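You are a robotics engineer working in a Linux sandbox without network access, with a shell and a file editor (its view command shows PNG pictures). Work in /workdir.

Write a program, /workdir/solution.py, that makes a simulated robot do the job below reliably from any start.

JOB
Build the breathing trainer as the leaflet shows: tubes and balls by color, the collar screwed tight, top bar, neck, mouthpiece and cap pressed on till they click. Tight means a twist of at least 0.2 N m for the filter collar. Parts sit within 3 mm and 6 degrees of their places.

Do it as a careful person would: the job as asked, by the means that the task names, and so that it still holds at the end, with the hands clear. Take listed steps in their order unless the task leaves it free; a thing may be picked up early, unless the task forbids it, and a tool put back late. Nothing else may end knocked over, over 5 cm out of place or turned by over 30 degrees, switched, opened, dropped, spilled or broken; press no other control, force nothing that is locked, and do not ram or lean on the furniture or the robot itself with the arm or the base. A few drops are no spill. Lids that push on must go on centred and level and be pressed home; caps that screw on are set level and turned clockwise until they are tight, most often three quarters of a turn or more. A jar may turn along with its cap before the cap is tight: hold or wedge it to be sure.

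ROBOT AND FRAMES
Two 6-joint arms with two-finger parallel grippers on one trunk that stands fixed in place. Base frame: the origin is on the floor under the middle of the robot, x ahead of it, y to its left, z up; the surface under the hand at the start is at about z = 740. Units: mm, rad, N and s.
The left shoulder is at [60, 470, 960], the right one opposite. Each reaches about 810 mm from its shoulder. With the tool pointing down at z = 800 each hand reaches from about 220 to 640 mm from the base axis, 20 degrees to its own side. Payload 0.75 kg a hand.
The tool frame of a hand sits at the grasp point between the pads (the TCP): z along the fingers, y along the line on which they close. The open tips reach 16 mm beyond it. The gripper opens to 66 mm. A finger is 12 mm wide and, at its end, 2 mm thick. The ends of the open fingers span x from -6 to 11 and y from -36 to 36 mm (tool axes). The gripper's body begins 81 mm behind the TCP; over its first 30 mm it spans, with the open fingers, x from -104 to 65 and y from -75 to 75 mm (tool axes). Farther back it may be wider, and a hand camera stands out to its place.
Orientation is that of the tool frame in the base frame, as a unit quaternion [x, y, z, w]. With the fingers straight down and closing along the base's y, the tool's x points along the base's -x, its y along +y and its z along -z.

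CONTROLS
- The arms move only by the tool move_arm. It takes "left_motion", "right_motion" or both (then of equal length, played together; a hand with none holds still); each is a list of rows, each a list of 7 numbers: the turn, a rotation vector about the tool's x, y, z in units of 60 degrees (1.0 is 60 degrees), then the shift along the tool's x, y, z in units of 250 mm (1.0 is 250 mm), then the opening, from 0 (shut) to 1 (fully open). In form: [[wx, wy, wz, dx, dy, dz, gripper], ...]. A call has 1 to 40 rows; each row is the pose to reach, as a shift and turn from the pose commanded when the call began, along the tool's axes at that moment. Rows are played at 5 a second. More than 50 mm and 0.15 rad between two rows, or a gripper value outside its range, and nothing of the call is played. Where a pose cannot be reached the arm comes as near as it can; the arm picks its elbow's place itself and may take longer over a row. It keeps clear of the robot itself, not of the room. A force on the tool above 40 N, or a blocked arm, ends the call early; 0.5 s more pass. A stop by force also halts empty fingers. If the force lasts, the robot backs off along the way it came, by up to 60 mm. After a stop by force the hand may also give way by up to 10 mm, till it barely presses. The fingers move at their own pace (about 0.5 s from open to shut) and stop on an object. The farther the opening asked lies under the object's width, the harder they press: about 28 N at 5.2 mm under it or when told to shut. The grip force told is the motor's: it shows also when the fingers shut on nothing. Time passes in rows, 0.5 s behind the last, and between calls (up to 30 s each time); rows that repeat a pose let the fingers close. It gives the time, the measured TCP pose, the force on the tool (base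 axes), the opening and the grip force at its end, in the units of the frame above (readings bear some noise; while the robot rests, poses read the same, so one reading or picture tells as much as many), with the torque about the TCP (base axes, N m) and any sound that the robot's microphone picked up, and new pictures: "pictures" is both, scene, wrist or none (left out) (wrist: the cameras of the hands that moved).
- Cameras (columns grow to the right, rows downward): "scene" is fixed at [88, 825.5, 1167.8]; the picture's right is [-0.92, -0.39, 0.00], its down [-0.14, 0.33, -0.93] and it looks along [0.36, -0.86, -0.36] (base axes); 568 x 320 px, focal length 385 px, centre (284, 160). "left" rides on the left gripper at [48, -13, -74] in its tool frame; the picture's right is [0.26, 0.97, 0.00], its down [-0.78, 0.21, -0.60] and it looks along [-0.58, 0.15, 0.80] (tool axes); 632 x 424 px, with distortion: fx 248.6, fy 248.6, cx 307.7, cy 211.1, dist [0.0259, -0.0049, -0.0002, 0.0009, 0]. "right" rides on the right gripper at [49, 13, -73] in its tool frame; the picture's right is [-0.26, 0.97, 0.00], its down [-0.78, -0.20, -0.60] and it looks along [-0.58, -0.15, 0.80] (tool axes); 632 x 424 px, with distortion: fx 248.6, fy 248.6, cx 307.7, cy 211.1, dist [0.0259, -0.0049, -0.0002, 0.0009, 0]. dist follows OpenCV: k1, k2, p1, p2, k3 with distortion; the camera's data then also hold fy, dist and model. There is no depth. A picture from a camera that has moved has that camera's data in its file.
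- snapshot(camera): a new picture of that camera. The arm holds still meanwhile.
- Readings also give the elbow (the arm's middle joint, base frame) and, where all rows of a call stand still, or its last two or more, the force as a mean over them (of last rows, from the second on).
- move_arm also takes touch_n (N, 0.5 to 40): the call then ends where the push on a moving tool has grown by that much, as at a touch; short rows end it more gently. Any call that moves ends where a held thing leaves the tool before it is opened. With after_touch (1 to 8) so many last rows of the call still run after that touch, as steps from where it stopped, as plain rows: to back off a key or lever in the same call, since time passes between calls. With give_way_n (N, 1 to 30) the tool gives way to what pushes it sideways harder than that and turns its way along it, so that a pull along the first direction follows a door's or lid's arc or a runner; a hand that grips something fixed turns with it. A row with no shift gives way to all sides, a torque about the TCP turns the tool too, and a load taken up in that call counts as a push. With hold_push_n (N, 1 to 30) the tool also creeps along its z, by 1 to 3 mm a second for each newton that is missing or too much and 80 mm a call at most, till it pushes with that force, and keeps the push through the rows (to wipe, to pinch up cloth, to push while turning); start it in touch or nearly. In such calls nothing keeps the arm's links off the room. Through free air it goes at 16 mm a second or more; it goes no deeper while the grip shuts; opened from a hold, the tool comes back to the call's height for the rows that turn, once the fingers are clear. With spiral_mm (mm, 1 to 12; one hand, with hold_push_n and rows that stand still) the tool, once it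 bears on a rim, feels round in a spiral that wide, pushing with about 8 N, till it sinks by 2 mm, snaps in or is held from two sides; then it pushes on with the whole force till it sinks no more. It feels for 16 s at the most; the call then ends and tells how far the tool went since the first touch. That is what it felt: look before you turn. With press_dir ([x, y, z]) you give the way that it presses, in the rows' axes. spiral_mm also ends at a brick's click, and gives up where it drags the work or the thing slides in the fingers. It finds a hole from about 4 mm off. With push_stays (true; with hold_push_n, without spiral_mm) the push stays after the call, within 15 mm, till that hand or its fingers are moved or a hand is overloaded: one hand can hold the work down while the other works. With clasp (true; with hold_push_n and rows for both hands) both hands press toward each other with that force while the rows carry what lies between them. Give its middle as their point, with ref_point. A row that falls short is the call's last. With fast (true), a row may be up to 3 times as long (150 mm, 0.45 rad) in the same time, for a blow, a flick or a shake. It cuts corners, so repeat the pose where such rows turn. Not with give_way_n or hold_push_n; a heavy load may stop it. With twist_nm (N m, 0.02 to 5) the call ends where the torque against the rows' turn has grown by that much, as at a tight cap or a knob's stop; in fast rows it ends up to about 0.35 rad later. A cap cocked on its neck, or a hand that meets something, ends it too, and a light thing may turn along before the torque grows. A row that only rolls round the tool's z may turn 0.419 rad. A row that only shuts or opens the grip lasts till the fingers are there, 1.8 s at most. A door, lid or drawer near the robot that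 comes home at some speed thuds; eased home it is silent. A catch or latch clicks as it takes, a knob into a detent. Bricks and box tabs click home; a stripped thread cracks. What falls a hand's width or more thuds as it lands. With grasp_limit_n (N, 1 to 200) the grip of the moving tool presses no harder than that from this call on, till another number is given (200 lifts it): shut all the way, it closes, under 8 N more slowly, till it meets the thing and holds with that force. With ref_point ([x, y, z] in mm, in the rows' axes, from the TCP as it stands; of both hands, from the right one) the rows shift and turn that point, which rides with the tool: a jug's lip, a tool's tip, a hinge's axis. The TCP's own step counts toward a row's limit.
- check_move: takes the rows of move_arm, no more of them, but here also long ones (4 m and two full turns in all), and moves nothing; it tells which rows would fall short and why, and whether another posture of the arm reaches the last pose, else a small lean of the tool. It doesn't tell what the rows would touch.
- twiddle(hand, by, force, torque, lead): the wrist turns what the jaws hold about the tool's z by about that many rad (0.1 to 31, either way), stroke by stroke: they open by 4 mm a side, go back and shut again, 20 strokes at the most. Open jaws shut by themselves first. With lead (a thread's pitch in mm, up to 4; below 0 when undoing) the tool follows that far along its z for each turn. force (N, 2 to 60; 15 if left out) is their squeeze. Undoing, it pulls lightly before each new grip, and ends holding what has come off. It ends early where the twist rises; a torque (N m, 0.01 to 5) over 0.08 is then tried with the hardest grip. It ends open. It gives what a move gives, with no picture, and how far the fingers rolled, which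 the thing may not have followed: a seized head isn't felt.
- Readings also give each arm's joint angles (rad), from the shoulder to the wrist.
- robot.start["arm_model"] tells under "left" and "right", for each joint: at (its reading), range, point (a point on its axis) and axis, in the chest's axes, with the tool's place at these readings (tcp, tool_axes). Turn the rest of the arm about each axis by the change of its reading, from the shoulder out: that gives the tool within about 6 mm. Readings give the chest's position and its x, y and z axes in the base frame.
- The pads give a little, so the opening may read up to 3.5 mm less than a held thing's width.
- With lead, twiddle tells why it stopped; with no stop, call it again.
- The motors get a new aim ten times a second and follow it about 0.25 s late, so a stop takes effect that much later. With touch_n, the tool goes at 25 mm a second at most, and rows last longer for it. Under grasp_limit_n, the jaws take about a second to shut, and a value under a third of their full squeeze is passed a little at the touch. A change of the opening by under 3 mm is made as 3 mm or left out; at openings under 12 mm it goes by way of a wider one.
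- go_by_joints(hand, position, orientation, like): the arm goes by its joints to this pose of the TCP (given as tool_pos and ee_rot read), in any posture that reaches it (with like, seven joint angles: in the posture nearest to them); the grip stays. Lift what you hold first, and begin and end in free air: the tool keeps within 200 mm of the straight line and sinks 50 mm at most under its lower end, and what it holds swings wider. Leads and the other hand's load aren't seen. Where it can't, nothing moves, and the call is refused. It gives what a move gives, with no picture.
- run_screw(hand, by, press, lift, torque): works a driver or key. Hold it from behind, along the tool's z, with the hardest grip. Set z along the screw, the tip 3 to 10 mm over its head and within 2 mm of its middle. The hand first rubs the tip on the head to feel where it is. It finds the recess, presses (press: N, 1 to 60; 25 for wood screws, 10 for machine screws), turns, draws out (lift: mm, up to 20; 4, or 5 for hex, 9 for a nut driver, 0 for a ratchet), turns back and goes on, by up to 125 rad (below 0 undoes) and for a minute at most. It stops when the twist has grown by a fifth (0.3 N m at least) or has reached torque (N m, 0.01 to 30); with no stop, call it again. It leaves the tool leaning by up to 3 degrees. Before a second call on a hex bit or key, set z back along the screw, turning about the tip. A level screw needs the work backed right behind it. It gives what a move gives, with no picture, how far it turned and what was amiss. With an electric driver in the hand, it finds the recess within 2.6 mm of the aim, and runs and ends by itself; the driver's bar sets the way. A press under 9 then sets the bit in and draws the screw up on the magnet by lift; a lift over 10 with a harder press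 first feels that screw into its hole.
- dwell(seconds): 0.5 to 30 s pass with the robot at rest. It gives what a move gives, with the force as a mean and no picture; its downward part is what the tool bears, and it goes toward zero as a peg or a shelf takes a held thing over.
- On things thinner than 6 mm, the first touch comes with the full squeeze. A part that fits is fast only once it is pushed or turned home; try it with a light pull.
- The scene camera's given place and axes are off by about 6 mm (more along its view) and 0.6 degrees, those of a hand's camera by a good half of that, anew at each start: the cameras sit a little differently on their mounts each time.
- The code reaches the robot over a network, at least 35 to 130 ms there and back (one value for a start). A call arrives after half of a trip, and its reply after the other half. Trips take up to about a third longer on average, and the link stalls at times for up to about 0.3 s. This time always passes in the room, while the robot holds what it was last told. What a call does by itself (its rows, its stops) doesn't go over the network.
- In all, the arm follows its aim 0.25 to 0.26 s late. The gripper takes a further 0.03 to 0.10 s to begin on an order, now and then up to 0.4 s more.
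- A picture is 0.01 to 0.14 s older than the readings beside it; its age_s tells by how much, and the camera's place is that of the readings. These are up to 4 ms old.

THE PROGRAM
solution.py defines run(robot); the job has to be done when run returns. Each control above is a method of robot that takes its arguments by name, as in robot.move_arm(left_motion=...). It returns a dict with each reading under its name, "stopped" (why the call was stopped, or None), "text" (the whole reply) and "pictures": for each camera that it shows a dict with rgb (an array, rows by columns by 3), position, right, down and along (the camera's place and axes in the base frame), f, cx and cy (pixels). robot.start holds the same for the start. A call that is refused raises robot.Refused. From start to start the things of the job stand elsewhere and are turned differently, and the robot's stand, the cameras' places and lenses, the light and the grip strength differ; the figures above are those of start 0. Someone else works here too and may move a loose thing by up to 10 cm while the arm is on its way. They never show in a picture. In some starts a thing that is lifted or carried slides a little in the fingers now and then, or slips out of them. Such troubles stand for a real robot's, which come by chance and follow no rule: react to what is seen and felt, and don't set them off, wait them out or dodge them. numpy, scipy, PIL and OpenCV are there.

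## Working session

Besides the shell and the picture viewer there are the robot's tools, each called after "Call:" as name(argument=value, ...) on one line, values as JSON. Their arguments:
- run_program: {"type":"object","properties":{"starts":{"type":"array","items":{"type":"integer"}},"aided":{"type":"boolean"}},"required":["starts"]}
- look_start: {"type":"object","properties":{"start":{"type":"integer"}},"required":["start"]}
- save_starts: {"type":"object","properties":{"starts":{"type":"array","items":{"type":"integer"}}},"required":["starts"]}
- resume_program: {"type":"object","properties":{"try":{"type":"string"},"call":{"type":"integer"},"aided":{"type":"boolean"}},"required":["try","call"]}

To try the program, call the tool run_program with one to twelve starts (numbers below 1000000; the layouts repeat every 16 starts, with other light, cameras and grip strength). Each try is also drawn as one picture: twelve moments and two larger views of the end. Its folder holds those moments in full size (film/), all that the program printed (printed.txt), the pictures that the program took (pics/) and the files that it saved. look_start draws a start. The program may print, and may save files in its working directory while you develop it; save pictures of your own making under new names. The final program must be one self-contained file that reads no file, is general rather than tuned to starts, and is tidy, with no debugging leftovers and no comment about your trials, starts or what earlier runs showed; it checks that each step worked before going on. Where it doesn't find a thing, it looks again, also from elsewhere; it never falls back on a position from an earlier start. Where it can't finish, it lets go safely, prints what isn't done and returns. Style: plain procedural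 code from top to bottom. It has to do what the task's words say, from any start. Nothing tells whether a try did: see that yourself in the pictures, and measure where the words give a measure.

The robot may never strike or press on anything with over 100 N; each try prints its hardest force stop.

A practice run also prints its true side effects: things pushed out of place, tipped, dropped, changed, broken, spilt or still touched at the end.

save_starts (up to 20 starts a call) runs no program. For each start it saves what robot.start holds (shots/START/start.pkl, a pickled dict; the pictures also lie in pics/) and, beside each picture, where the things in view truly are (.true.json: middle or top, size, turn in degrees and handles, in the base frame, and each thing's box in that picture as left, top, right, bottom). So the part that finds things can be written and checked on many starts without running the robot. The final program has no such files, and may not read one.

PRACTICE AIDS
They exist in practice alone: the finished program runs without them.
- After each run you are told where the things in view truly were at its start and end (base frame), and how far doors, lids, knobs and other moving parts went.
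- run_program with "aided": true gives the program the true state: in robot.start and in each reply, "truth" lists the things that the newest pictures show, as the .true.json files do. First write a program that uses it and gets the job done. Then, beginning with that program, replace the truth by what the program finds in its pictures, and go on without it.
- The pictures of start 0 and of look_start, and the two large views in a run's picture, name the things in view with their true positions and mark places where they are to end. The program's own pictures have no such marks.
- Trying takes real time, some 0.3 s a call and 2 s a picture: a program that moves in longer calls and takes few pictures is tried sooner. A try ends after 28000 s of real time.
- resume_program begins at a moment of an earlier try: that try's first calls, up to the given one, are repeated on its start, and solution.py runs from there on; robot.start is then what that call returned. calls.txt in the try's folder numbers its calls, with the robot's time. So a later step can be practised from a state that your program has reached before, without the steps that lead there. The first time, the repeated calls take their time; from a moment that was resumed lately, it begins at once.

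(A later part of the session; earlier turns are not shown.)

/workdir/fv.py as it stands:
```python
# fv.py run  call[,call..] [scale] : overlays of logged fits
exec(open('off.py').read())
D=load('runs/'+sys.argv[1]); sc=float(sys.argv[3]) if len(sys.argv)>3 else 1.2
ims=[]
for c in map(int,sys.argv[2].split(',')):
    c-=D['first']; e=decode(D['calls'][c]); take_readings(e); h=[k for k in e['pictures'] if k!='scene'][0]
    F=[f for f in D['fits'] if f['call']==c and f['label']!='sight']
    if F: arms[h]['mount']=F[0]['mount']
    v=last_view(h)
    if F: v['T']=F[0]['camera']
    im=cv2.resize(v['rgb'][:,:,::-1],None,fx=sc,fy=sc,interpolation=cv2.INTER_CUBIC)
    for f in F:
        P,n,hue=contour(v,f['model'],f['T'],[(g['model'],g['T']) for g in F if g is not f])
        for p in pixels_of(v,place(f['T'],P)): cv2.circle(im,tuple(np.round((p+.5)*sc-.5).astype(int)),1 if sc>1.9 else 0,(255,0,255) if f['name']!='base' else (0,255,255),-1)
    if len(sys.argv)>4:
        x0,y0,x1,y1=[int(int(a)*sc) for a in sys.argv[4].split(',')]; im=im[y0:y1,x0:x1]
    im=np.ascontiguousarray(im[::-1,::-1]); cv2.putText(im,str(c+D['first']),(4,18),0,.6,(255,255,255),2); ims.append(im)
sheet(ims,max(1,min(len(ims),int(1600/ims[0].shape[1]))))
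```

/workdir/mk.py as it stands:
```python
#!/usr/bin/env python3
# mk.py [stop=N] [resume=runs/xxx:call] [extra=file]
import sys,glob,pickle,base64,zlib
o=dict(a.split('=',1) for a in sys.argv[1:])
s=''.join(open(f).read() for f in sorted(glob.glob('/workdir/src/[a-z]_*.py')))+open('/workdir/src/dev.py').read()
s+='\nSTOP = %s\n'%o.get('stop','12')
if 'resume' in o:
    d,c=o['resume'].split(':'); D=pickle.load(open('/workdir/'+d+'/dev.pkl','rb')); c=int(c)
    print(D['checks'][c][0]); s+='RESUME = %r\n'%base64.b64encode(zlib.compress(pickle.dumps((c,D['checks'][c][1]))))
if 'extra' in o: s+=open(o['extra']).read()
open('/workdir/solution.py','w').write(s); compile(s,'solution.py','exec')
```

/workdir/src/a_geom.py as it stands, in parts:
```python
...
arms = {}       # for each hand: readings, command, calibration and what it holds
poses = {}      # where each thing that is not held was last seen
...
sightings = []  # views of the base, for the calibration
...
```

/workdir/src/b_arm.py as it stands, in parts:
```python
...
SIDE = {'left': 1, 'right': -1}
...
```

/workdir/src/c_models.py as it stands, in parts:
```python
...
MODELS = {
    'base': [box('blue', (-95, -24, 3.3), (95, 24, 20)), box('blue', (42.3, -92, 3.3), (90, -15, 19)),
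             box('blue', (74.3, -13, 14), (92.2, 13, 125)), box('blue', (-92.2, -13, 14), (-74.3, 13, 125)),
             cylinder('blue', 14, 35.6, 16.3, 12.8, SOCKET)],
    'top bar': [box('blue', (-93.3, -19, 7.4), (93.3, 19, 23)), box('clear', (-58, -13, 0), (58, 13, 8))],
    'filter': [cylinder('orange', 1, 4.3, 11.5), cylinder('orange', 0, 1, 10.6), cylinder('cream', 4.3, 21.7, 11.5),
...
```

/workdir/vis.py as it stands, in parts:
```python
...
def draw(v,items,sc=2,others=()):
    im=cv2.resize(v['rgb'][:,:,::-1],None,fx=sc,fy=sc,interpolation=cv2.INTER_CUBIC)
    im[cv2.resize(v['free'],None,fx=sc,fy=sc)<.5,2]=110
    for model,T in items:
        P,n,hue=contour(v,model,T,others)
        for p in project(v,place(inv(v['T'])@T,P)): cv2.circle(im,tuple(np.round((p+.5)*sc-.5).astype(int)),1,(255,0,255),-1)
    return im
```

```bash
cd /workdir; L=runs/016_start13/log.txt; grep -v "   turn" $L | cut -c1-200 | sed 's/.size.: [^]]*\], //g' | head -90; grep "   turn" $L | awk '{print $3":"$(NF)}' | tr '\n' ' '; grep "   turn" $L | tail -12
```

```text
[281] MOVE collar right 0.17 True [382.3 -34.8 777. ]
[283]   fit inspect collar score 0.82 78 err [4.5 3.3 0.3] tilt 0 0
[286]   fit at grip collar score 0.94 80 err [4.6 2.8 0.4] tilt 0 0
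[286]      moved [ 0.1 -0.4  0.2  0.1  0.1  0. ]
[289]   grip 16.5 33.5
[292]   fit held collar score 0.87 75 err [2.1 3.9 1.2] tilt 0 1
[292]      slid [ 0.6  0.1  0.  -0.1  0.1 -0. ] 16.5
[292]   fit assembly base score 0.5 184 err [ 2.7  3.3 -0.1] tilt 0 0
[294]   fit held collar score 0.89 74 err [ 1.6  3.2 -0.2] tilt 0 1
[294]      slid [ 0.   0.1 -0.2 -0.  -0.1 -0. ] 16.5
[294]   fit assembly base score 0.48 194 err [ 2.2  2.8 -0.7] tilt 0 0
[303]   lowered [-1.9 -0.5  2. ] [-0.9, -1.8, -0.4]
[303]   strokes -95.0 117.0
[303]   steady [1.9 0.  0.2 inf inf inf inf 0.2 0.4 inf inf inf] [-24.3  11.5  33.8  40.4  22.1 -10.9 -14.9   4.2  19.7  25.4   4.8 -30. ]
[323]   fit collar collar score 0.93 79 err [ 2.2  2.2 -0.5] tilt 0 0
[323]   truth {'name': 'filter collar', 'centre': [380.0, -39.0, 796.0], 'yaw': -1.0, 'tilt': 0, 'foot_top_z': [777.0, 815.0]} {'name': 'trainer base', 'centre': [376.0, 35
[329]   regrip [ 0.  -0.  41.5] 16.5
[352]   fit collar collar score 0.92 79 err [ 2.6  3.2 -0.3] tilt 0 0
[352]   truth {'name': 'filter collar', 'centre': [380.0, -40.0, 794.0], 'yaw': 148.0, 'tilt': 0, 'foot_top_z': [775.0, 814.0]} {'name': 'trainer base', 'centre': [376.0, 3
[353]   regrip [ 0.4 -0.  42.8] 16.5
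[376]   fit collar collar score 0.95 76 err [2.3 2.5 0.3] tilt 0 0
[376]   truth {'name': 'filter collar', 'centre': [380.0, -39.0, 792.0], 'yaw': -64.0, 'tilt': 0, 'foot_top_z': [773.0, 812.0]} {'name': 'trainer base', 'centre': [377.0, 3
[380]   regrip [-0.4 -0.  41.5] 16.5
[403]   fit collar collar score 0.92 78 err [ 3.1  3.  -0.4] tilt 0 0
[403]   truth {'name': 'filter collar', 'centre': [378.0, -40.0, 791.0], 'yaw': 85.0, 'tilt': 0, 'foot_top_z': [771.0, 810.0]} {'name': 'trainer base', 'centre': [375.0, 34
[404]   regrip [ 0.1  0.  42.5] 16.5
[421]    ! None ['heard: snap']
[427]   fit assembly base score 0.58 309 err [ 2.3  2.9 -0.4] tilt 0 0
[427]   fit seated collar score 0.95 68 err [1.6 4.5 2.1] tilt 0 0
[427]      off seat [-1.  -0.6  4.   0.2 -0.9 -0. ] [[377.0, -40.0, 789.0], [770.0, 809.0], 0]
[427] CHECK collar real 645 sim 770.5
[427] MOVE neck right 3.08 False [ 476.1 -264.5  758. ]
[429]   fit inspect neck score 0.47 118 err [ 5.3  2.9 -1.4] tilt 91 90
[432]   fit at grip neck score 0.33 134 err [ 5.4  3.2 -2.1] tilt 91 90
[432]      moved [ 0.   0.5 -0.7  0.  -0.1  0.3]
[434]   grip 23.0 33.1
[437]   fit held neck score 0.34 97 err [ 5.   2.9 -2. ] tilt 89 89
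[437]      slid [-0.2  0.3  0.3 -0.  -0.  -0.2] 23.0
[441] CHECK via neck real 699 sim 804.9
[441] MOVE neck right 2.86 False [ 384.9 -247.5  746. ]
[443]   fit inspect neck score 0.29 69 err [ 0.8  5.3 -0.6] tilt 89 90
[449] TROUBLE the neck was not in its place
[449] Traceback (most recent call last):
  File "solution.py", line 1766, in run
    work_on(name)
    ~~~~~~~^^^^^^
  File "solution.py", line 1743, in work_on
    if name in seated or (place_base() if name == 'base' else move_part(name)):
                                                              ~~~~~~~~~^^^^^^
  File "solution.py", line 1727, in move_part
    move = pick(name, lambda: plan_part(name))
  File "solution.py", line 1452, in pick
    inspect(hand, name)
    ~~~~~~~^^^^^^^^^^^^
  File "solution.py", line 1380, in inspect
    raise Trouble('the %s was not in its place' % name)
<run_path>.Trouble: the neck was not in its place

11:0.05 23:0.1 35:0.1 46:0.09 58:0.15 70:0.09 81:0.13 93:0.09 105:0.11 117:0.09 11:0.07 23:0.15 35:0.13 47:0.09 58:0.11 70:0.13 82:0.13 94:0.09 106:0.13 117:0.12 129:0.13 141:0.11 153:0.12 164:0.09 176:0.13 188:0.09 200:0.06 212:0.1 11:0.07 23:0.14 35:0.12 47:0.15 58:0.12 70:0.12 82:0.08 94:0.13 106:0.1 117:0.09 129:0.09 141:0.15 153:0.13 164:0.15 176:0.14 188:0.12 200:0.12 212:0.11 11:0.11 23:0.08 35:0.1 47:0.09 58:0.04 70:0.1 82:0.12 94:0.05 106:0.06 117:0.04 129:0.08 141:0.08 153:0.06 164:0.07 176:0.09 188:0.11 200:0.08 212:0.11 11:0.09 23:0.09 35:0.08 47:0.08 58:0.12 70:0.07 82:0.13 94:0.1 106:0.13 117:0.11 129:0.08 141:0.32 153:0.29 164:0.43 176:0.69 [408]    turn 47 [-0.7 -0.9 -0.2 -0.2  0.1  0.4] 0.06 -0.03 16.5 twist 0.08
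[409]    turn 58 [-0.7 -0.5 -0.6 -0.1  0.2  0.6] 0.1 -0.04 16.5 twist 0.12
[410]    turn 70 [-0.7 -0.5 -0.5 -0.1  0.2  0.3] 0.09 -0.05 16.5 twist 0.07
[411]    turn 82 [-0.9 -0.8 -0.4 -0.2  0.3  0.7] 0.05 -0.04 16.5 twist 0.13
[412]    turn 94 [-1.7 -0.  -0.8 -0.1  0.2  0.6] 0.08 0.04 16.5 twist 0.1
[413]    turn 106 [-1.7 -0.  -0.7 -0.1  0.2  0.8] 0.07 -0.04 16.5 twist 0.13
[414]    turn 117 [-2.3 -0.1 -0.6 -0.1  0.3  0.7] 0.05 -0.08 16.5 twist 0.11
[415]    turn 129 [-2.1  0.2 -0.5 -0.   0.2  0.5] 0.06 -0.08 16.5 twist 0.08
[416]    turn 141 [-2.2  0.4 -0.4 -0.2  0.   2. ] 0.28 -0.06 16.5 twist 0.32
[417]    turn 153 [-2.1  0.5 -0.3 -0.1 -0.   1.9] 0.2 -0.08 16.5 twist 0.29
[418]    turn 164 [-2.2  0.7 -0.2 -0.2 -0.1  2.8] 0.39 -0.07 16.5 twist 0.43
[419]    turn 176 [-3.6  1.7 -0.1 -0.3 -0.2  4.4] 0.56 -0.07 16.5 twist 0.69
```

```bash
cd /workdir && grep -h "heard" runs/014_start13/log.txt runs/014_start10/log.txt | cut -c1-100; cat > /tmp/t.py <<'E'
exec(open('off.py').read())
D=load('runs/016_start13')
for c in range(417,427):
    e=D['calls'][c-D['first']]
    print(c,e['time_s'],e['left_tool_pos'],e['left_force'],e['left_ft_torque'],e['left_opening'],'|',e['right_force'],e['right_ft_torque'],[l for l in e['text'].split('\n') if 'heard' in l])
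for c in (303,323,352,376,403,427):
    e=D['calls'][c-D['first']]
    print(c,[(o['name'],o['centre'],o['yaw'],o['tilt'],o.get('foot_top_z')) for o in e.get('truth',[]) if o['name'] in('top bar','trainer base')])
E
python /tmp/t.py; tail -30 runs/016_start13/printed.txt | cut -c1-300; ls runs/016_start13 runs/016_start13/film
```

```text
[167]    ! None ['heard: thud']
[188]    ! None ['heard: thud']
[213]    ! None ['heard: thud']
[202]    ! None ['heard: thud']
[221]    ! None ['heard: thud']
[247]    ! None ['heard: snap']
neck: the neck was not in its place
                                                    ~~~~~~~~~^^^^^^
  File "solution.py", line 1727, in move_part
    move = pick(name, lambda: plan_part(name))
  File "solution.py", line 1452, in pick
    inspect(hand, name)
    ~~~~~~~^^^^^^^^^^^^
  File "solution.py", line 1380, in inspect
    raise Trouble('the %s was not in its place' % name)
<run_path>.Trouble: the neck was not in its place

runs/016_start13:
calls.txt
dev.pkl
film
film.png
log.txt
pics
printed.txt
solution.py

runs/016_start13/film:
00_560s.png
01_590s.png
02_590s.png
03_629s.png
04_668s.png
05_704s.png
06_704s.png
07_742s.png
08_782s.png
09_826s.png
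10_826s.png
11_831s.pngTraceback (most recent call last):
  File "/tmp/t.py", line 2, in <module>
    D=load('runs/016_start13')
  File "<string>", line 7, in load
  File "/workdir/src/b_arm.py", line 91, in start_arms
    picture = robot.start['pictures'][hand]
              ~~~~~~~~~~~~~~~~~~~~~~~^^^^^^
KeyError: 'left'
```

```bash
cd /workdir && python - <<'E'
s=open('off.py').read()
s=s.replace("R.start=decode(D['calls'][0]);","R.start=decode(D['calls'][0])\n    if D['first']: R.start['pictures']={h: dict(right=(1, 0, 0), down=(0, 1, 0), along=(0, 0, 1), position=(0, 0, 0)) for h in SIDE}\n   ")
open('off.py','w').write(s)
E
python /tmp/t.py; sed -n '/MOVE top bar/,/CHECK top bar/p' runs/014_start13/log.txt | tail -16 | cut -c1-200
```

```text
417 754.0 [374.6, 103.3, 891.4] [0.0, -0.3, 5.6] [0.04, 0.13, -0.08] 37.0 | [2.0, 3.0, 2.0] [-0.01, -0.21, 0.2] []
418 755.2 [374.7, 103.3, 891.4] [0.4, 0.1, 4.3] [-0.03, 0.09, -0.07] 37.0 | [2.0, 2.8, 1.7] [-0.08, -0.13, 0.39] []
419 756.2 [374.7, 103.3, 891.3] [0.4, 0.5, 5.4] [0.02, 0.14, -0.07] 37.0 | [1.4, 1.2, 2.8] [0.27, -0.46, 0.56] []
420 757.4 [374.7, 103.3, 891.4] [0.2, 1.7, 6.2] [-0.11, 0.05, -0.02] 37.0 | [-0.5, -1.9, 0.1] [0.2, -0.25, 0.05] []
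421 758.6 [373.8, 103.1, 892.2] [1.9, -0.9, -1.5] [-0.08, 0.56, -0.21] 37.0 | [0.3, -1.3, 0.4] [0.35, -0.3, 0.05] ['heard: snap']
422 760.2 [374.2, 103.3, 892.4] [-0.4, 0.7, -0.2] [0.07, 0.1, 0.01] 51.8 | [0.7, -1.0, 0.0] [0.07, -0.1, 0.01] []
423 762.2 [368.7, 113.5, 934.9] [2.1, -2.6, -1.7] [-0.1, -0.05, 0.0] 51.8 | [0.2, -0.6, 0.3] [0.08, -0.1, 0.03] []
424 766.0 [273.7, 414.1, 998.8] [1.9, -0.9, -0.2] [0.02, -0.04, -0.03] 51.8 | [-0.3, -1.1, -1.0] [0.06, -0.06, 0.03] []
425 767.6 [273.6, 414.1, 998.8] [1.3, -1.3, -0.3] [0.02, -0.01, -0.01] 51.8 | [4.5, 5.5, -0.5] [-0.13, 0.16, 0.0] []
426 769.6 [273.6, 414.1, 998.8] [1.8, -0.6, -0.1] [-0.01, 0.01, -0.01] 51.8 | [-1.5, -2.0, -1.0] [0.18, -0.07, 0.0] []
303 [('trainer base', [376.0, 35.0, 809.0], -60.0, 0, [746.0, 871.0]), ('top bar', [407.0, 50.0, 876.0], -60.0, 0, [864.0, 887.0])]
323 [('trainer base', [376.0, 35.0, 808.0], -60.0, 0, [746.0, 871.0]), ('top bar', [406.0, 51.0, 875.0], -61.0, 0, [864.0, 887.0])]
352 [('trainer base', [376.0, 34.0, 808.0], -60.0, 0, [746.0, 871.0]), ('top bar', [406.0, 51.0, 875.0], -61.0, 0, [864.0, 887.0])]
376 [('trainer base', [377.0, 35.0, 808.0], -60.0, 0, [746.0, 871.0]), ('top bar', [406.0, 51.0, 875.0], -61.0, 0, [864.0, 887.0])]
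403 [('trainer base', [375.0, 34.0, 808.0], -61.0, 0, [746.0, 871.0]), ('top bar', [406.0, 51.0, 875.0], -61.0, 0, [864.0, 887.0])]
427 [('trainer base', [375.0, 35.0, 808.0], -62.0, 0, [746.0, 871.0]), ('top bar', [405.0, 51.0, 876.0], -61.0, 0, [864.0, 887.0])]
[230]      slid [ 0.1 -0.  -0.  -0.  -0.  -0. ] 37.0
[230]   fit assembly base score 0.79 30 err [ 2.4  3.3 -0.1] tilt 0 0
[232]   lowered [ 0.4 -1.  -0.4] [-1.6, 0.5, -1.4]
[233]   tried [-0.2 -0.3 -0.9] [-4.8, 5.5, -2.1]
[234]   press 5 [ 0.2 -0.7 -0.9 -0.   0.1 -0. ] [-1.9, 2.9, 1.6] 37.0
[235]   press 10 [-0.1 -0.4 -0.7 -0.   0.1 -0. ] [2.2, -3.0, 9.5] 37.0
[236]   press 15 [-0.1 -0.4 -0.7 -0.   0.1 -0. ] [2.8, -2.1, 14.8] 37.0
[237]   press 20 [ 0.4 -0.4 -1.4  0.   0.2 -0.1] [-3.4, 4.3, 16.2] 37.0
[238]   press 25 [ 0.1 -0.7 -0.7 -0.2  0.1 -0.1] [-1.0, 1.1, 23.0] 37.0
[239]   press 30 [ 0.4 -0.4 -0.7 -0.2  0.  -0.1] [3.9, -4.0, 31.5] 37.0
[240]   press 35 [ 0.7 -0.7 -0.7 -0.3 -0.  -0.1] [1.8, -1.4, 33.8] 37.0
[241]   unloaded [ 0.  -0.5  0.3  0.   0.1 -0. ] [-6.0, 7.0, -2.8]
[244]   fit assembly base score 0.89 114 err [ 2.5  4.2 -0.4] tilt 0 0
[244]   fit seated top bar score 0.95 148 err [ 1.3  6.7 -0.3] tilt 0 0
[244]      off seat [ 0.6 -0.1 -0.2 -0.3 -0.4 -0. ] [[408.0, 50.0, 875.0], [864.0, 887.0], 0]
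[244] CHECK top bar real 767 sim 484.7
```

```bash
cd /workdir && for r in 014_start10 014_start13 013_start10 013_start13; do echo == $r; sed -n '/MOVE top bar/,/CHECK top bar/p' runs/$r/log.txt | grep -v "press \(10\|15\) " | cut -c1-130; done 2>&1 | head -120
```

```text
== 014_start10
[223] MOVE top bar left 0.58 True [370.5  34.3 864.8]
[225]   fit inspect top bar score 0.88 159 err [ 0.3  1.5 -1. ] tilt 0 0
[228]   fit at grip top bar score 0.93 210 err [-0.9  1.9 -2.2] tilt 0 0
[228]      moved [-1.2  0.5 -1.3  0.1  0.2 -0. ]
[229]   grip 36.7 33.1
[232]   fit assembly base score 0.73 249 err [1.6 0.4 0.6] tilt 0 0
[234]   fit held top bar score 0.66 152 err [ 2.5  0.5 -0.8] tilt 1 1
[234]      slid [-1.3  0.2  0.6  0.1  0.4 -0.2] 36.7
[234]   fit assembly base score 0.96 65 err [ 1.1 -0.5  0.3] tilt 0 0
[236]   fit held top bar score 0.72 164 err [ 3.1 -0.4 -1.5] tilt 0 1
[236]      slid [-0.9  0.1  0.3  0.   0.1  0.1] 36.7
[236]   fit assembly base score 0.91 78 err [ 1.2 -0.9 -0.2] tilt 0 0
[241]   lowered [1.6 0.3 0.4] [6.1, -6.2, 3.9]
[242]   tried [ 0.9 -0.   0.9] [3.7, -4.9, 0.6]
[243]   press 5 [ 1.1  0.2  0.1 -0.1 -0.   0.3] [1.5, -0.6, 5.0] 36.7
[246]   press 20 [ 0.9  0.1 -0.5 -0.2  0.   0.4] [-2.3, 2.9, 16.4] 36.7
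[247]    ! None ['heard: snap']
[247]   press 25 [ 1.2  0.9 -2.2  0.   0.1  0.5] [4.2, -2.1, 21.5] 36.7
[248]   unloaded [-0.5  0.6 -0.7  0.2  0.2  0.3] [-3.1, 3.5, -3.7]
[251]   fit assembly base score 0.83 141 err [ 1.5  0.1 -0.6] tilt 0 0
[251]   fit seated top bar score 0.81 101 err [ 1.6  1.1 -2.6] tilt 1 0
[251]      off seat [-0.5  0.1 -0.9 -0.6 -0.2  0. ] [[367.0, 35.0, 876.0], [864.0, 887.0], 0]
[251] CHECK top bar real 795 sim 503.0
== 014_start13
[215] MOVE top bar left 0.98 True [408.9  56.5 863.3]
[217]   fit inspect top bar score 0.63 159 err [-1.1  5.5 -0.2] tilt 0 0
[220]   fit at grip top bar score 0.75 218 err [-1.5  5.  -1. ] tilt 0 0
[220]      moved [-0.4 -0.5 -0.8 -0.3  0.  -0.1]
[223]   grip 37.0 32.9
[226]   fit assembly base score 0.67 209 err [ 2.5  3.6 -0.2] tilt 0 0
[228]   fit held top bar score 0.85 177 err [ 1.1  5.9 -0.2] tilt 0 1
[228]      slid [ 0.8 -0.1  0.  -0.1 -0.1 -0.1] 37.0
[228]   fit assembly base score 0.88 29 err [2.2 3.  0. ] tilt 0 0
[230]   fit held top bar score 0.85 178 err [ 1.3  5.8 -1.2] tilt 0 1
[230]      slid [ 0.1 -0.  -0.  -0.  -0.  -0. ] 37.0
[230]   fit assembly base score 0.79 30 err [ 2.4  3.3 -0.1] tilt 0 0
[232]   lowered [ 0.4 -1.  -0.4] [-1.6, 0.5, -1.4]
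[233]   tried [-0.2 -0.3 -0.9] [-4.8, 5.5, -2.1]
[234]   press 5 [ 0.2 -0.7 -0.9 -0.   0.1 -0. ] [-1.9, 2.9, 1.6] 37.0
[237]   press 20 [ 0.4 -0.4 -1.4  0.   0.2 -0.1] [-3.4, 4.3, 16.2] 37.0
[238]   press 25 [ 0.1 -0.7 -0.7 -0.2  0.1 -0.1] [-1.0, 1.1, 23.0] 37.0
[239]   press 30 [ 0.4 -0.4 -0.7 -0.2  0.  -0.1] [3.9, -4.0, 31.5] 37.0
[240]   press 35 [ 0.7 -0.7 -0.7 -0.3 -0.  -0.1] [1.8, -1.4, 33.8] 37.0
[241]   unloaded [ 0.  -0.5  0.3  0.   0.1 -0. ] [-6.0, 7.0, -2.8]
[244]   fit assembly base score 0.89 114 err [ 2.5  4.2 -0.4] tilt 0 0
[244]   fit seated top bar score 0.95 148 err [ 1.3  6.7 -0.3] tilt 0 0
[244]      off seat [ 0.6 -0.1 -0.2 -0.3 -0.4 -0. ] [[408.0, 50.0, 875.0], [864.0, 887.0], 0]
[244] CHECK top bar real 767 sim 484.7
== 013_start10
[209] MOVE top bar left 0.54 True [371.5  38.7 865.1]
[211]   fit inspect top bar score 0.89 163 err [ 1.1  1.7 -0.7] tilt 0 0
[214]   fit at grip top bar score 0.91 210 err [ 0.1  2.  -1.7] tilt 0 0
[214]      moved [-1.   0.3 -1.  -0.   0.  -0.2]
[218]   grip 36.7 33.0
[221]   fit assembly base score 0.61 249 err [2.4 1.3 1.2] tilt 0 0
[223]   fit held top bar score 0.66 155 err [ 2.2  1.7 -1.6] tilt 1 0
[223]      slid [ 0.5  0.2  0.9  0.1  1.7 -0.1] 36.7
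[223]   fit assembly base score 0.92 75 err [2.6 0.2 0.5] tilt 0 0
[225]   fit held top bar score 0.67 156 err [ 2.   2.5 -1. ] tilt 0 2
[225]      slid [-0.   0.1  0.1  0.  -0.2  0.1] 36.7
[225]   fit assembly base score 0.93 69 err [2.5 0.  0.1] tilt 0 0
[234]   lowered [0.2 0.5 2.3] [1.2, -0.4, -1.6]
[235]   tried [-0.   0.4  2.3] [3.9, -5.0, 0.4]
[236]   press 5 [ 0.2  1.3  0.6 -0.   0.1  0.3] [3.0, -3.4, 2.9] 36.7
[239]   press 20 [-0.2  2.1 -0.9  0.   0.3  0.5] [0.1, 0.0, 15.2] 36.7
[240]   press 25 [-0.1  2.  -0.4  0.   0.3  0.5] [1.9, -1.5, 19.5] 36.7
[241]    ! None ['heard: snap']
[241]   press 30 [ 0.4  1.9 -1.4  0.   0.2  0.4] [1.7, -2.4, 24.8] 36.7
[242]   unloaded [ 0.2  2.3 -1.6  0.3  0.4  0.4] [-2.3, 3.1, -3.6]
[245]   fit assembly base score 0.79 134 err [2.  1.4 0.2] tilt 0 0
[245]   fit seated top bar score 0.83 98 err [ 2.   2.3 -2.1] tilt 1 0
[245]      off seat [ 0.5  0.2 -1.4 -0.9 -0.2  0.1] [[370.0, 38.0, 876.0], [864.0, 887.0], 0]
[245] CHECK top bar real 851 sim 461.6
== 013_start13
[203] MOVE top bar left 0.62 True [407.2  58.1 865.2]
[205]   fit inspect top bar score 0.62 157 err [-1.2  4.1 -0. ] tilt 0 0
[208]   fit at grip top bar score 0.76 216 err [-1.9  4.2 -1.2] tilt 0 0
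[208]      moved [-0.7  0.  -1.2 -0.3  0.3 -0.2]
[210]   grip 37.0 32.5
[213]   fit assembly base score 0.54 198 err [2.4 4.4 1.9] tilt 0 0
[215]   fit held top bar score 0.87 176 err [ 0.9  4.2 -1.5] tilt 0 1
[215]      slid [ 0.5  0.1 -0.2 -0.1 -0.1 -0.1] 37.0
[215]   fit assembly base score 0.86 29 err [2.4 5.2 1.7] tilt 0 0
[217]   fit held top bar score 0.85 178 err [ 0.8  4.  -1.6] tilt 0 1
[217]      slid [ 0.2  0.   0.   0.  -0.  -0. ] 37.0
[217]   fit assembly base score 0.86 29 err [2.2 5.2 1.7] tilt 0 0
[226]   lowered [ 0.3 -1.2  0.7] [5.3, -4.8, 1.0]
[227]   tried [-0.4 -0.4  0.7] [0.0, 0.4, -0.3]
[228]   press 5 [-0.5 -0.3  1.   0.  -0.  -0. ] [-4.3, 5.7, -0.4] 37.0
[231]   press 20 [-0.3 -0.1 -2.2 -0.2  0.1 -0. ] [3.6, -3.1, 15.4] 37.0
[232]   press 25 [ 0.  -0.5 -2.1 -0.2  0.1 -0. ] [-1.0, 3.2, 17.4] 37.0
[233]    ! None ['heard: snap']
[233]   press 30 [ 0.5 -0.4 -2.7 -0.2 -0.1 -0. ] [4.7, -5.2, 24.1] 37.0
[234]   unloaded [ 0.1  0.6 -3.2  0.2  0.1  0.1] [-1.1, 0.1, -5.2]
[237]   fit assembly base score 0.79 113 err [3.8 3.2 0.2] tilt 0 0
[237]   fit seated top bar score 0.95 146 err [ 1.6  4.9 -0.1] tilt 0 0
[237]      off seat [-1.9 -0.2  0.2 -0.4  0.3  0. ] [[407.0, 55.0, 876.0], [864.0, 887.0], 0]
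[237] CHECK top bar real 823 sim 439.6
```

```bash
cd /workdir && export OMP_NUM_THREADS=1 OPENBLAS_NUM_THREADS=1 && python fv.py 016_start13 429,432,437,443 2 120,110,520,400
```

```text
(no output)
```

View /workdir/v/a.png

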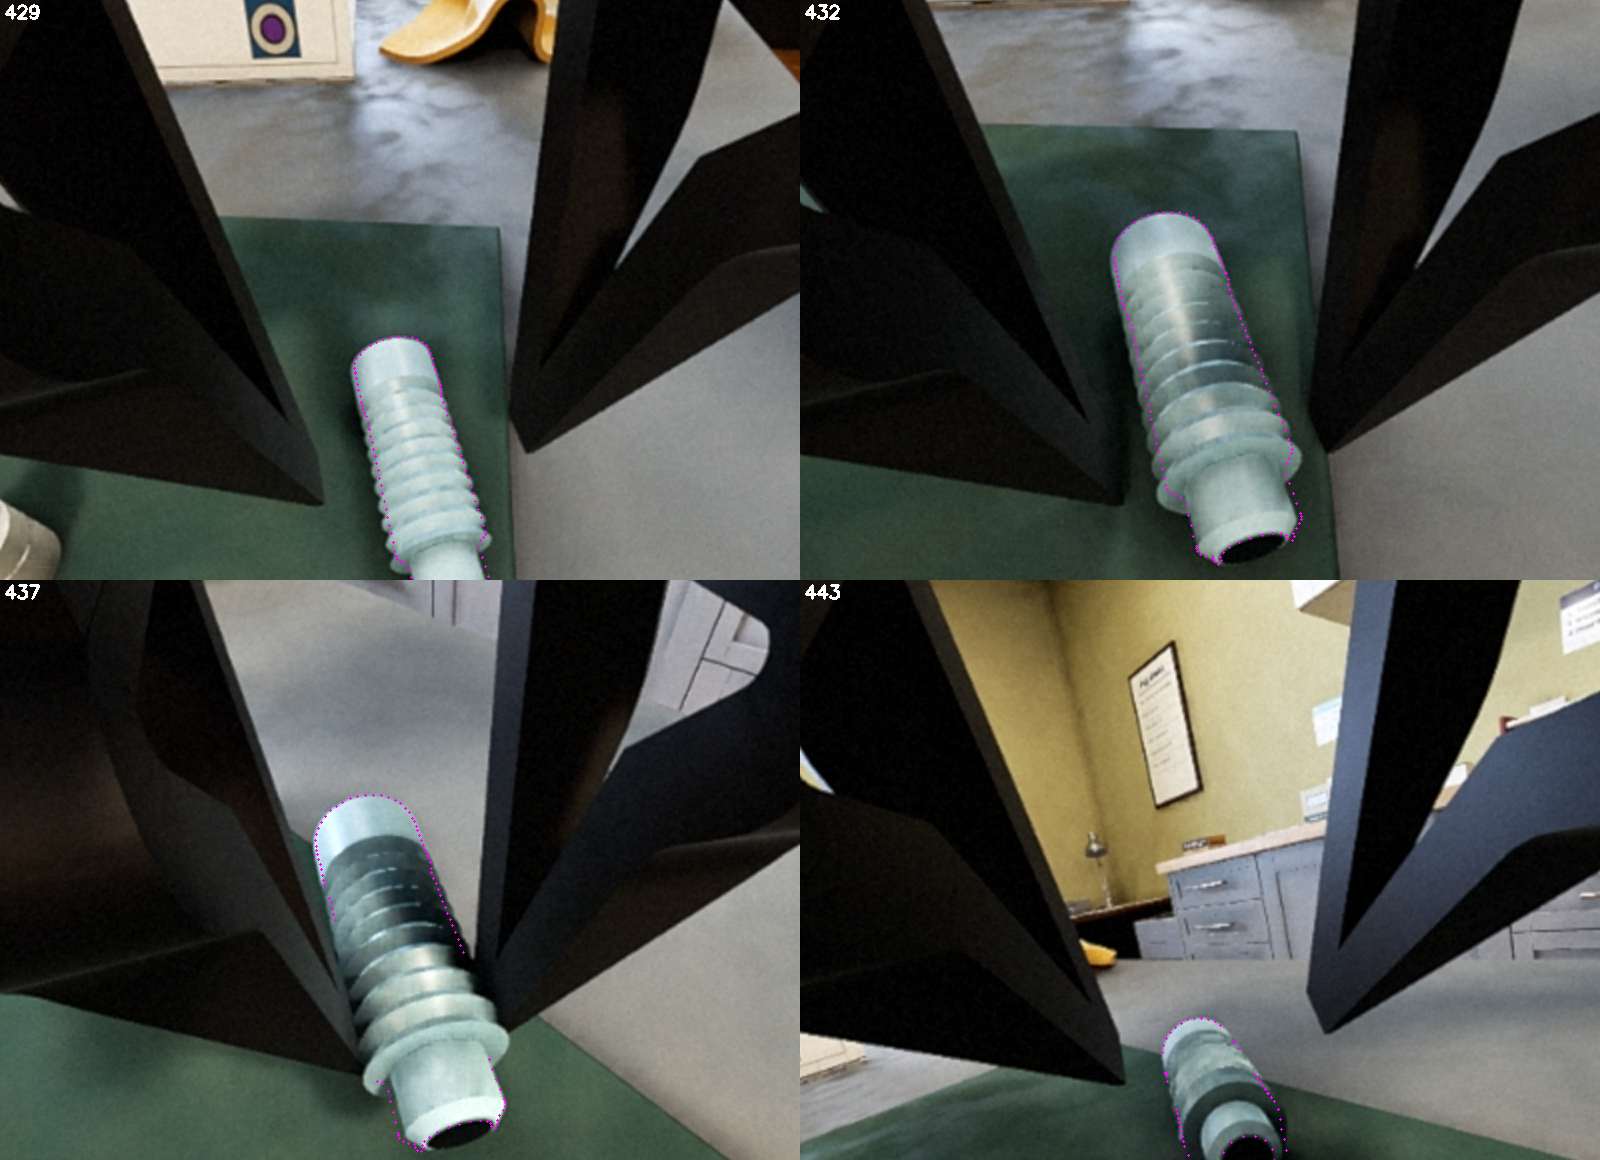

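```bash
cd /workdir && export OMP_NUM_THREADS=1 OPENBLAS_NUM_THREADS=1 && cat > sv.py <<'E'
exec(open('off.py').read())
def survey_state(run):
    D=load('runs/'+run); c=min(D['checks']); st=D['checks'][c][1]
    arms.update(copy.deepcopy(st['arms'])); poses.update(st['poses']); sightings.extend(st['sightings'])
    views=views_of(D,range(1,c+1))
    truth={}
    for e in D['calls'][:c+1]:
        for o in e.get('truth') or []: truth[o['name']]=o
    return D,views,truth
E
cat > /tmp/t.py <<'E'
exec(open('sv.py').read())
D,views,truth=survey_state('014_start10')
print(D['leaflet'], poses.get('leaflet'), truth.get('trainer leaflet'))
ims=[]
for v in views[7:14]+views[14:15]+views[17:18]:
    im=draw(v,[(MODELS[n],poses[n]) for n in ('leaflet','filter','neck','mouthpiece','cap') if n in poses],sc=.85,flip=False)
    ims.append(np.ascontiguousarray(im[::-1,::-1]))
sheet(ims,3)
E
python /tmp/t.py
```

```text
0.19445648274479999 [[   0.9    0.     0.5  166. ]
 [   0.     1.     0.  -334. ]
 [  -0.5    0.     0.9  740. ]
 [   0.     0.     0.     1. ]] {'name': 'trainer leaflet', 'centre': [760.0, 53.0, 873.0], 'size': [420.0, 193.0, 265.0], 'yaw': -92.0, 'tilt': 0, 'foot_top_z': [740.0, 1005.0]}
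```

View /workdir/v/a.png

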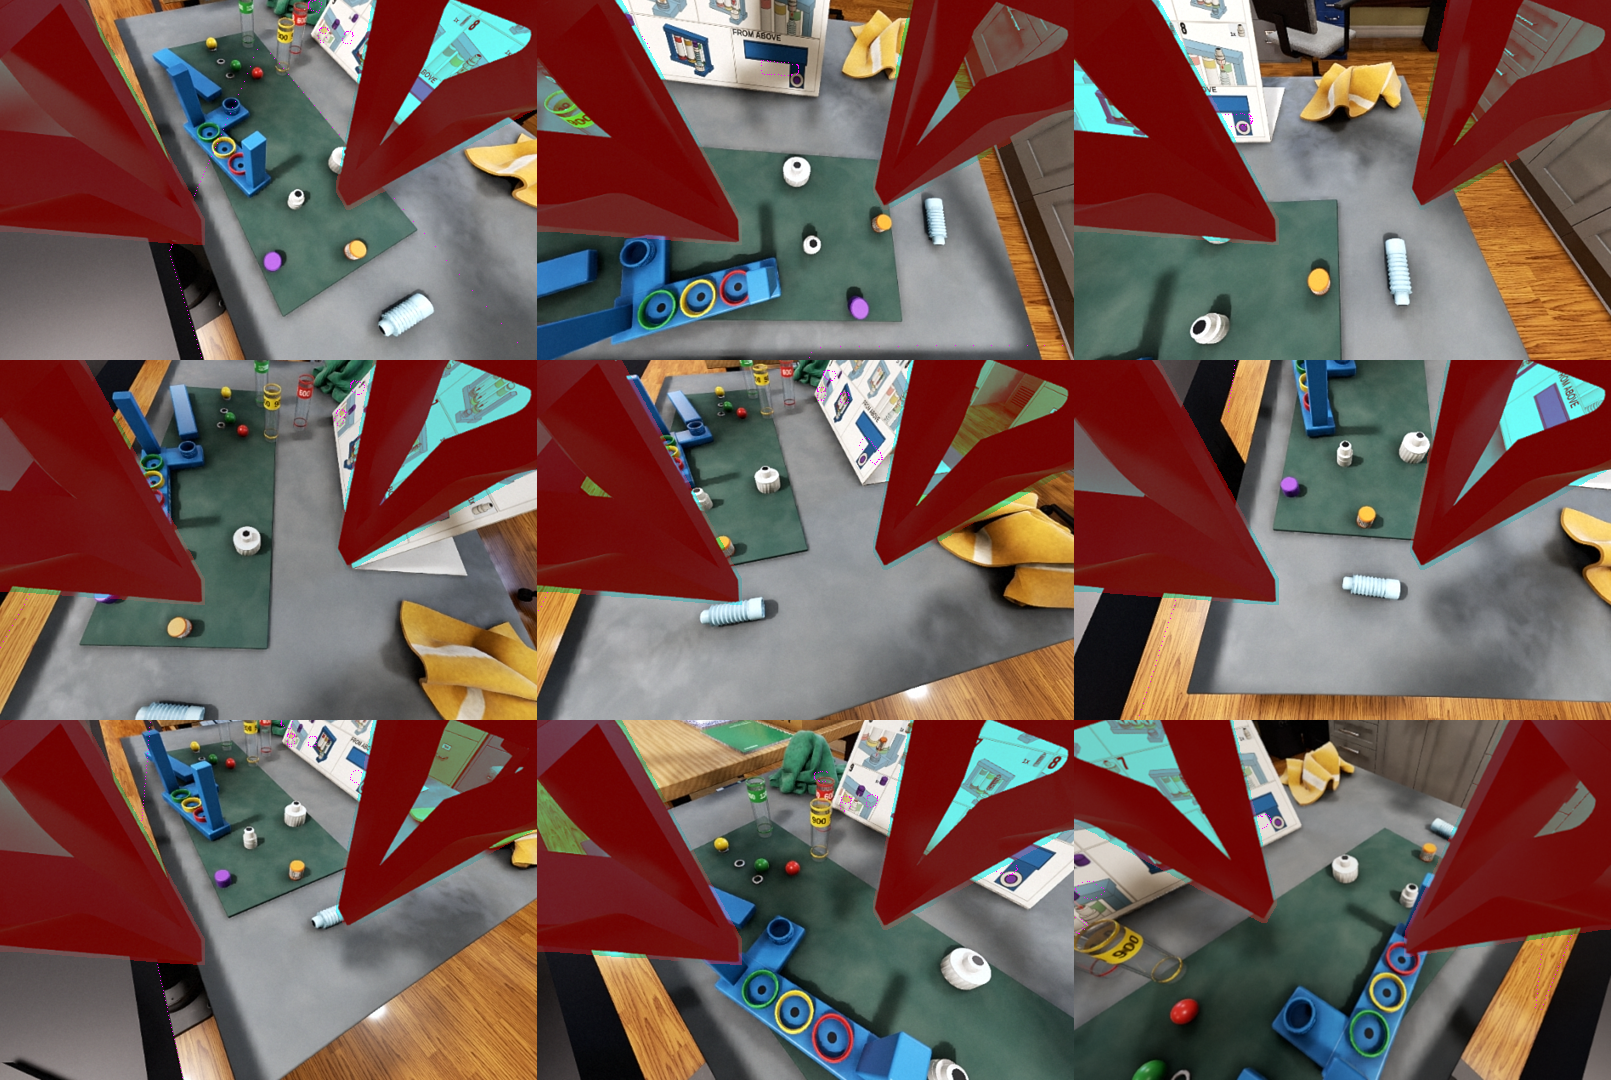

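```bash
cd /workdir && ./mk.py stop=-1 && (for i in $(seq 1 12); do sleep 30; top -b -n1 | head -12 | tail -6 | awk '{print $9,$12}' | tr '\n' ' '; echo; done > /tmp/top.txt 2>&1 &)
```

```text
(no output)
```

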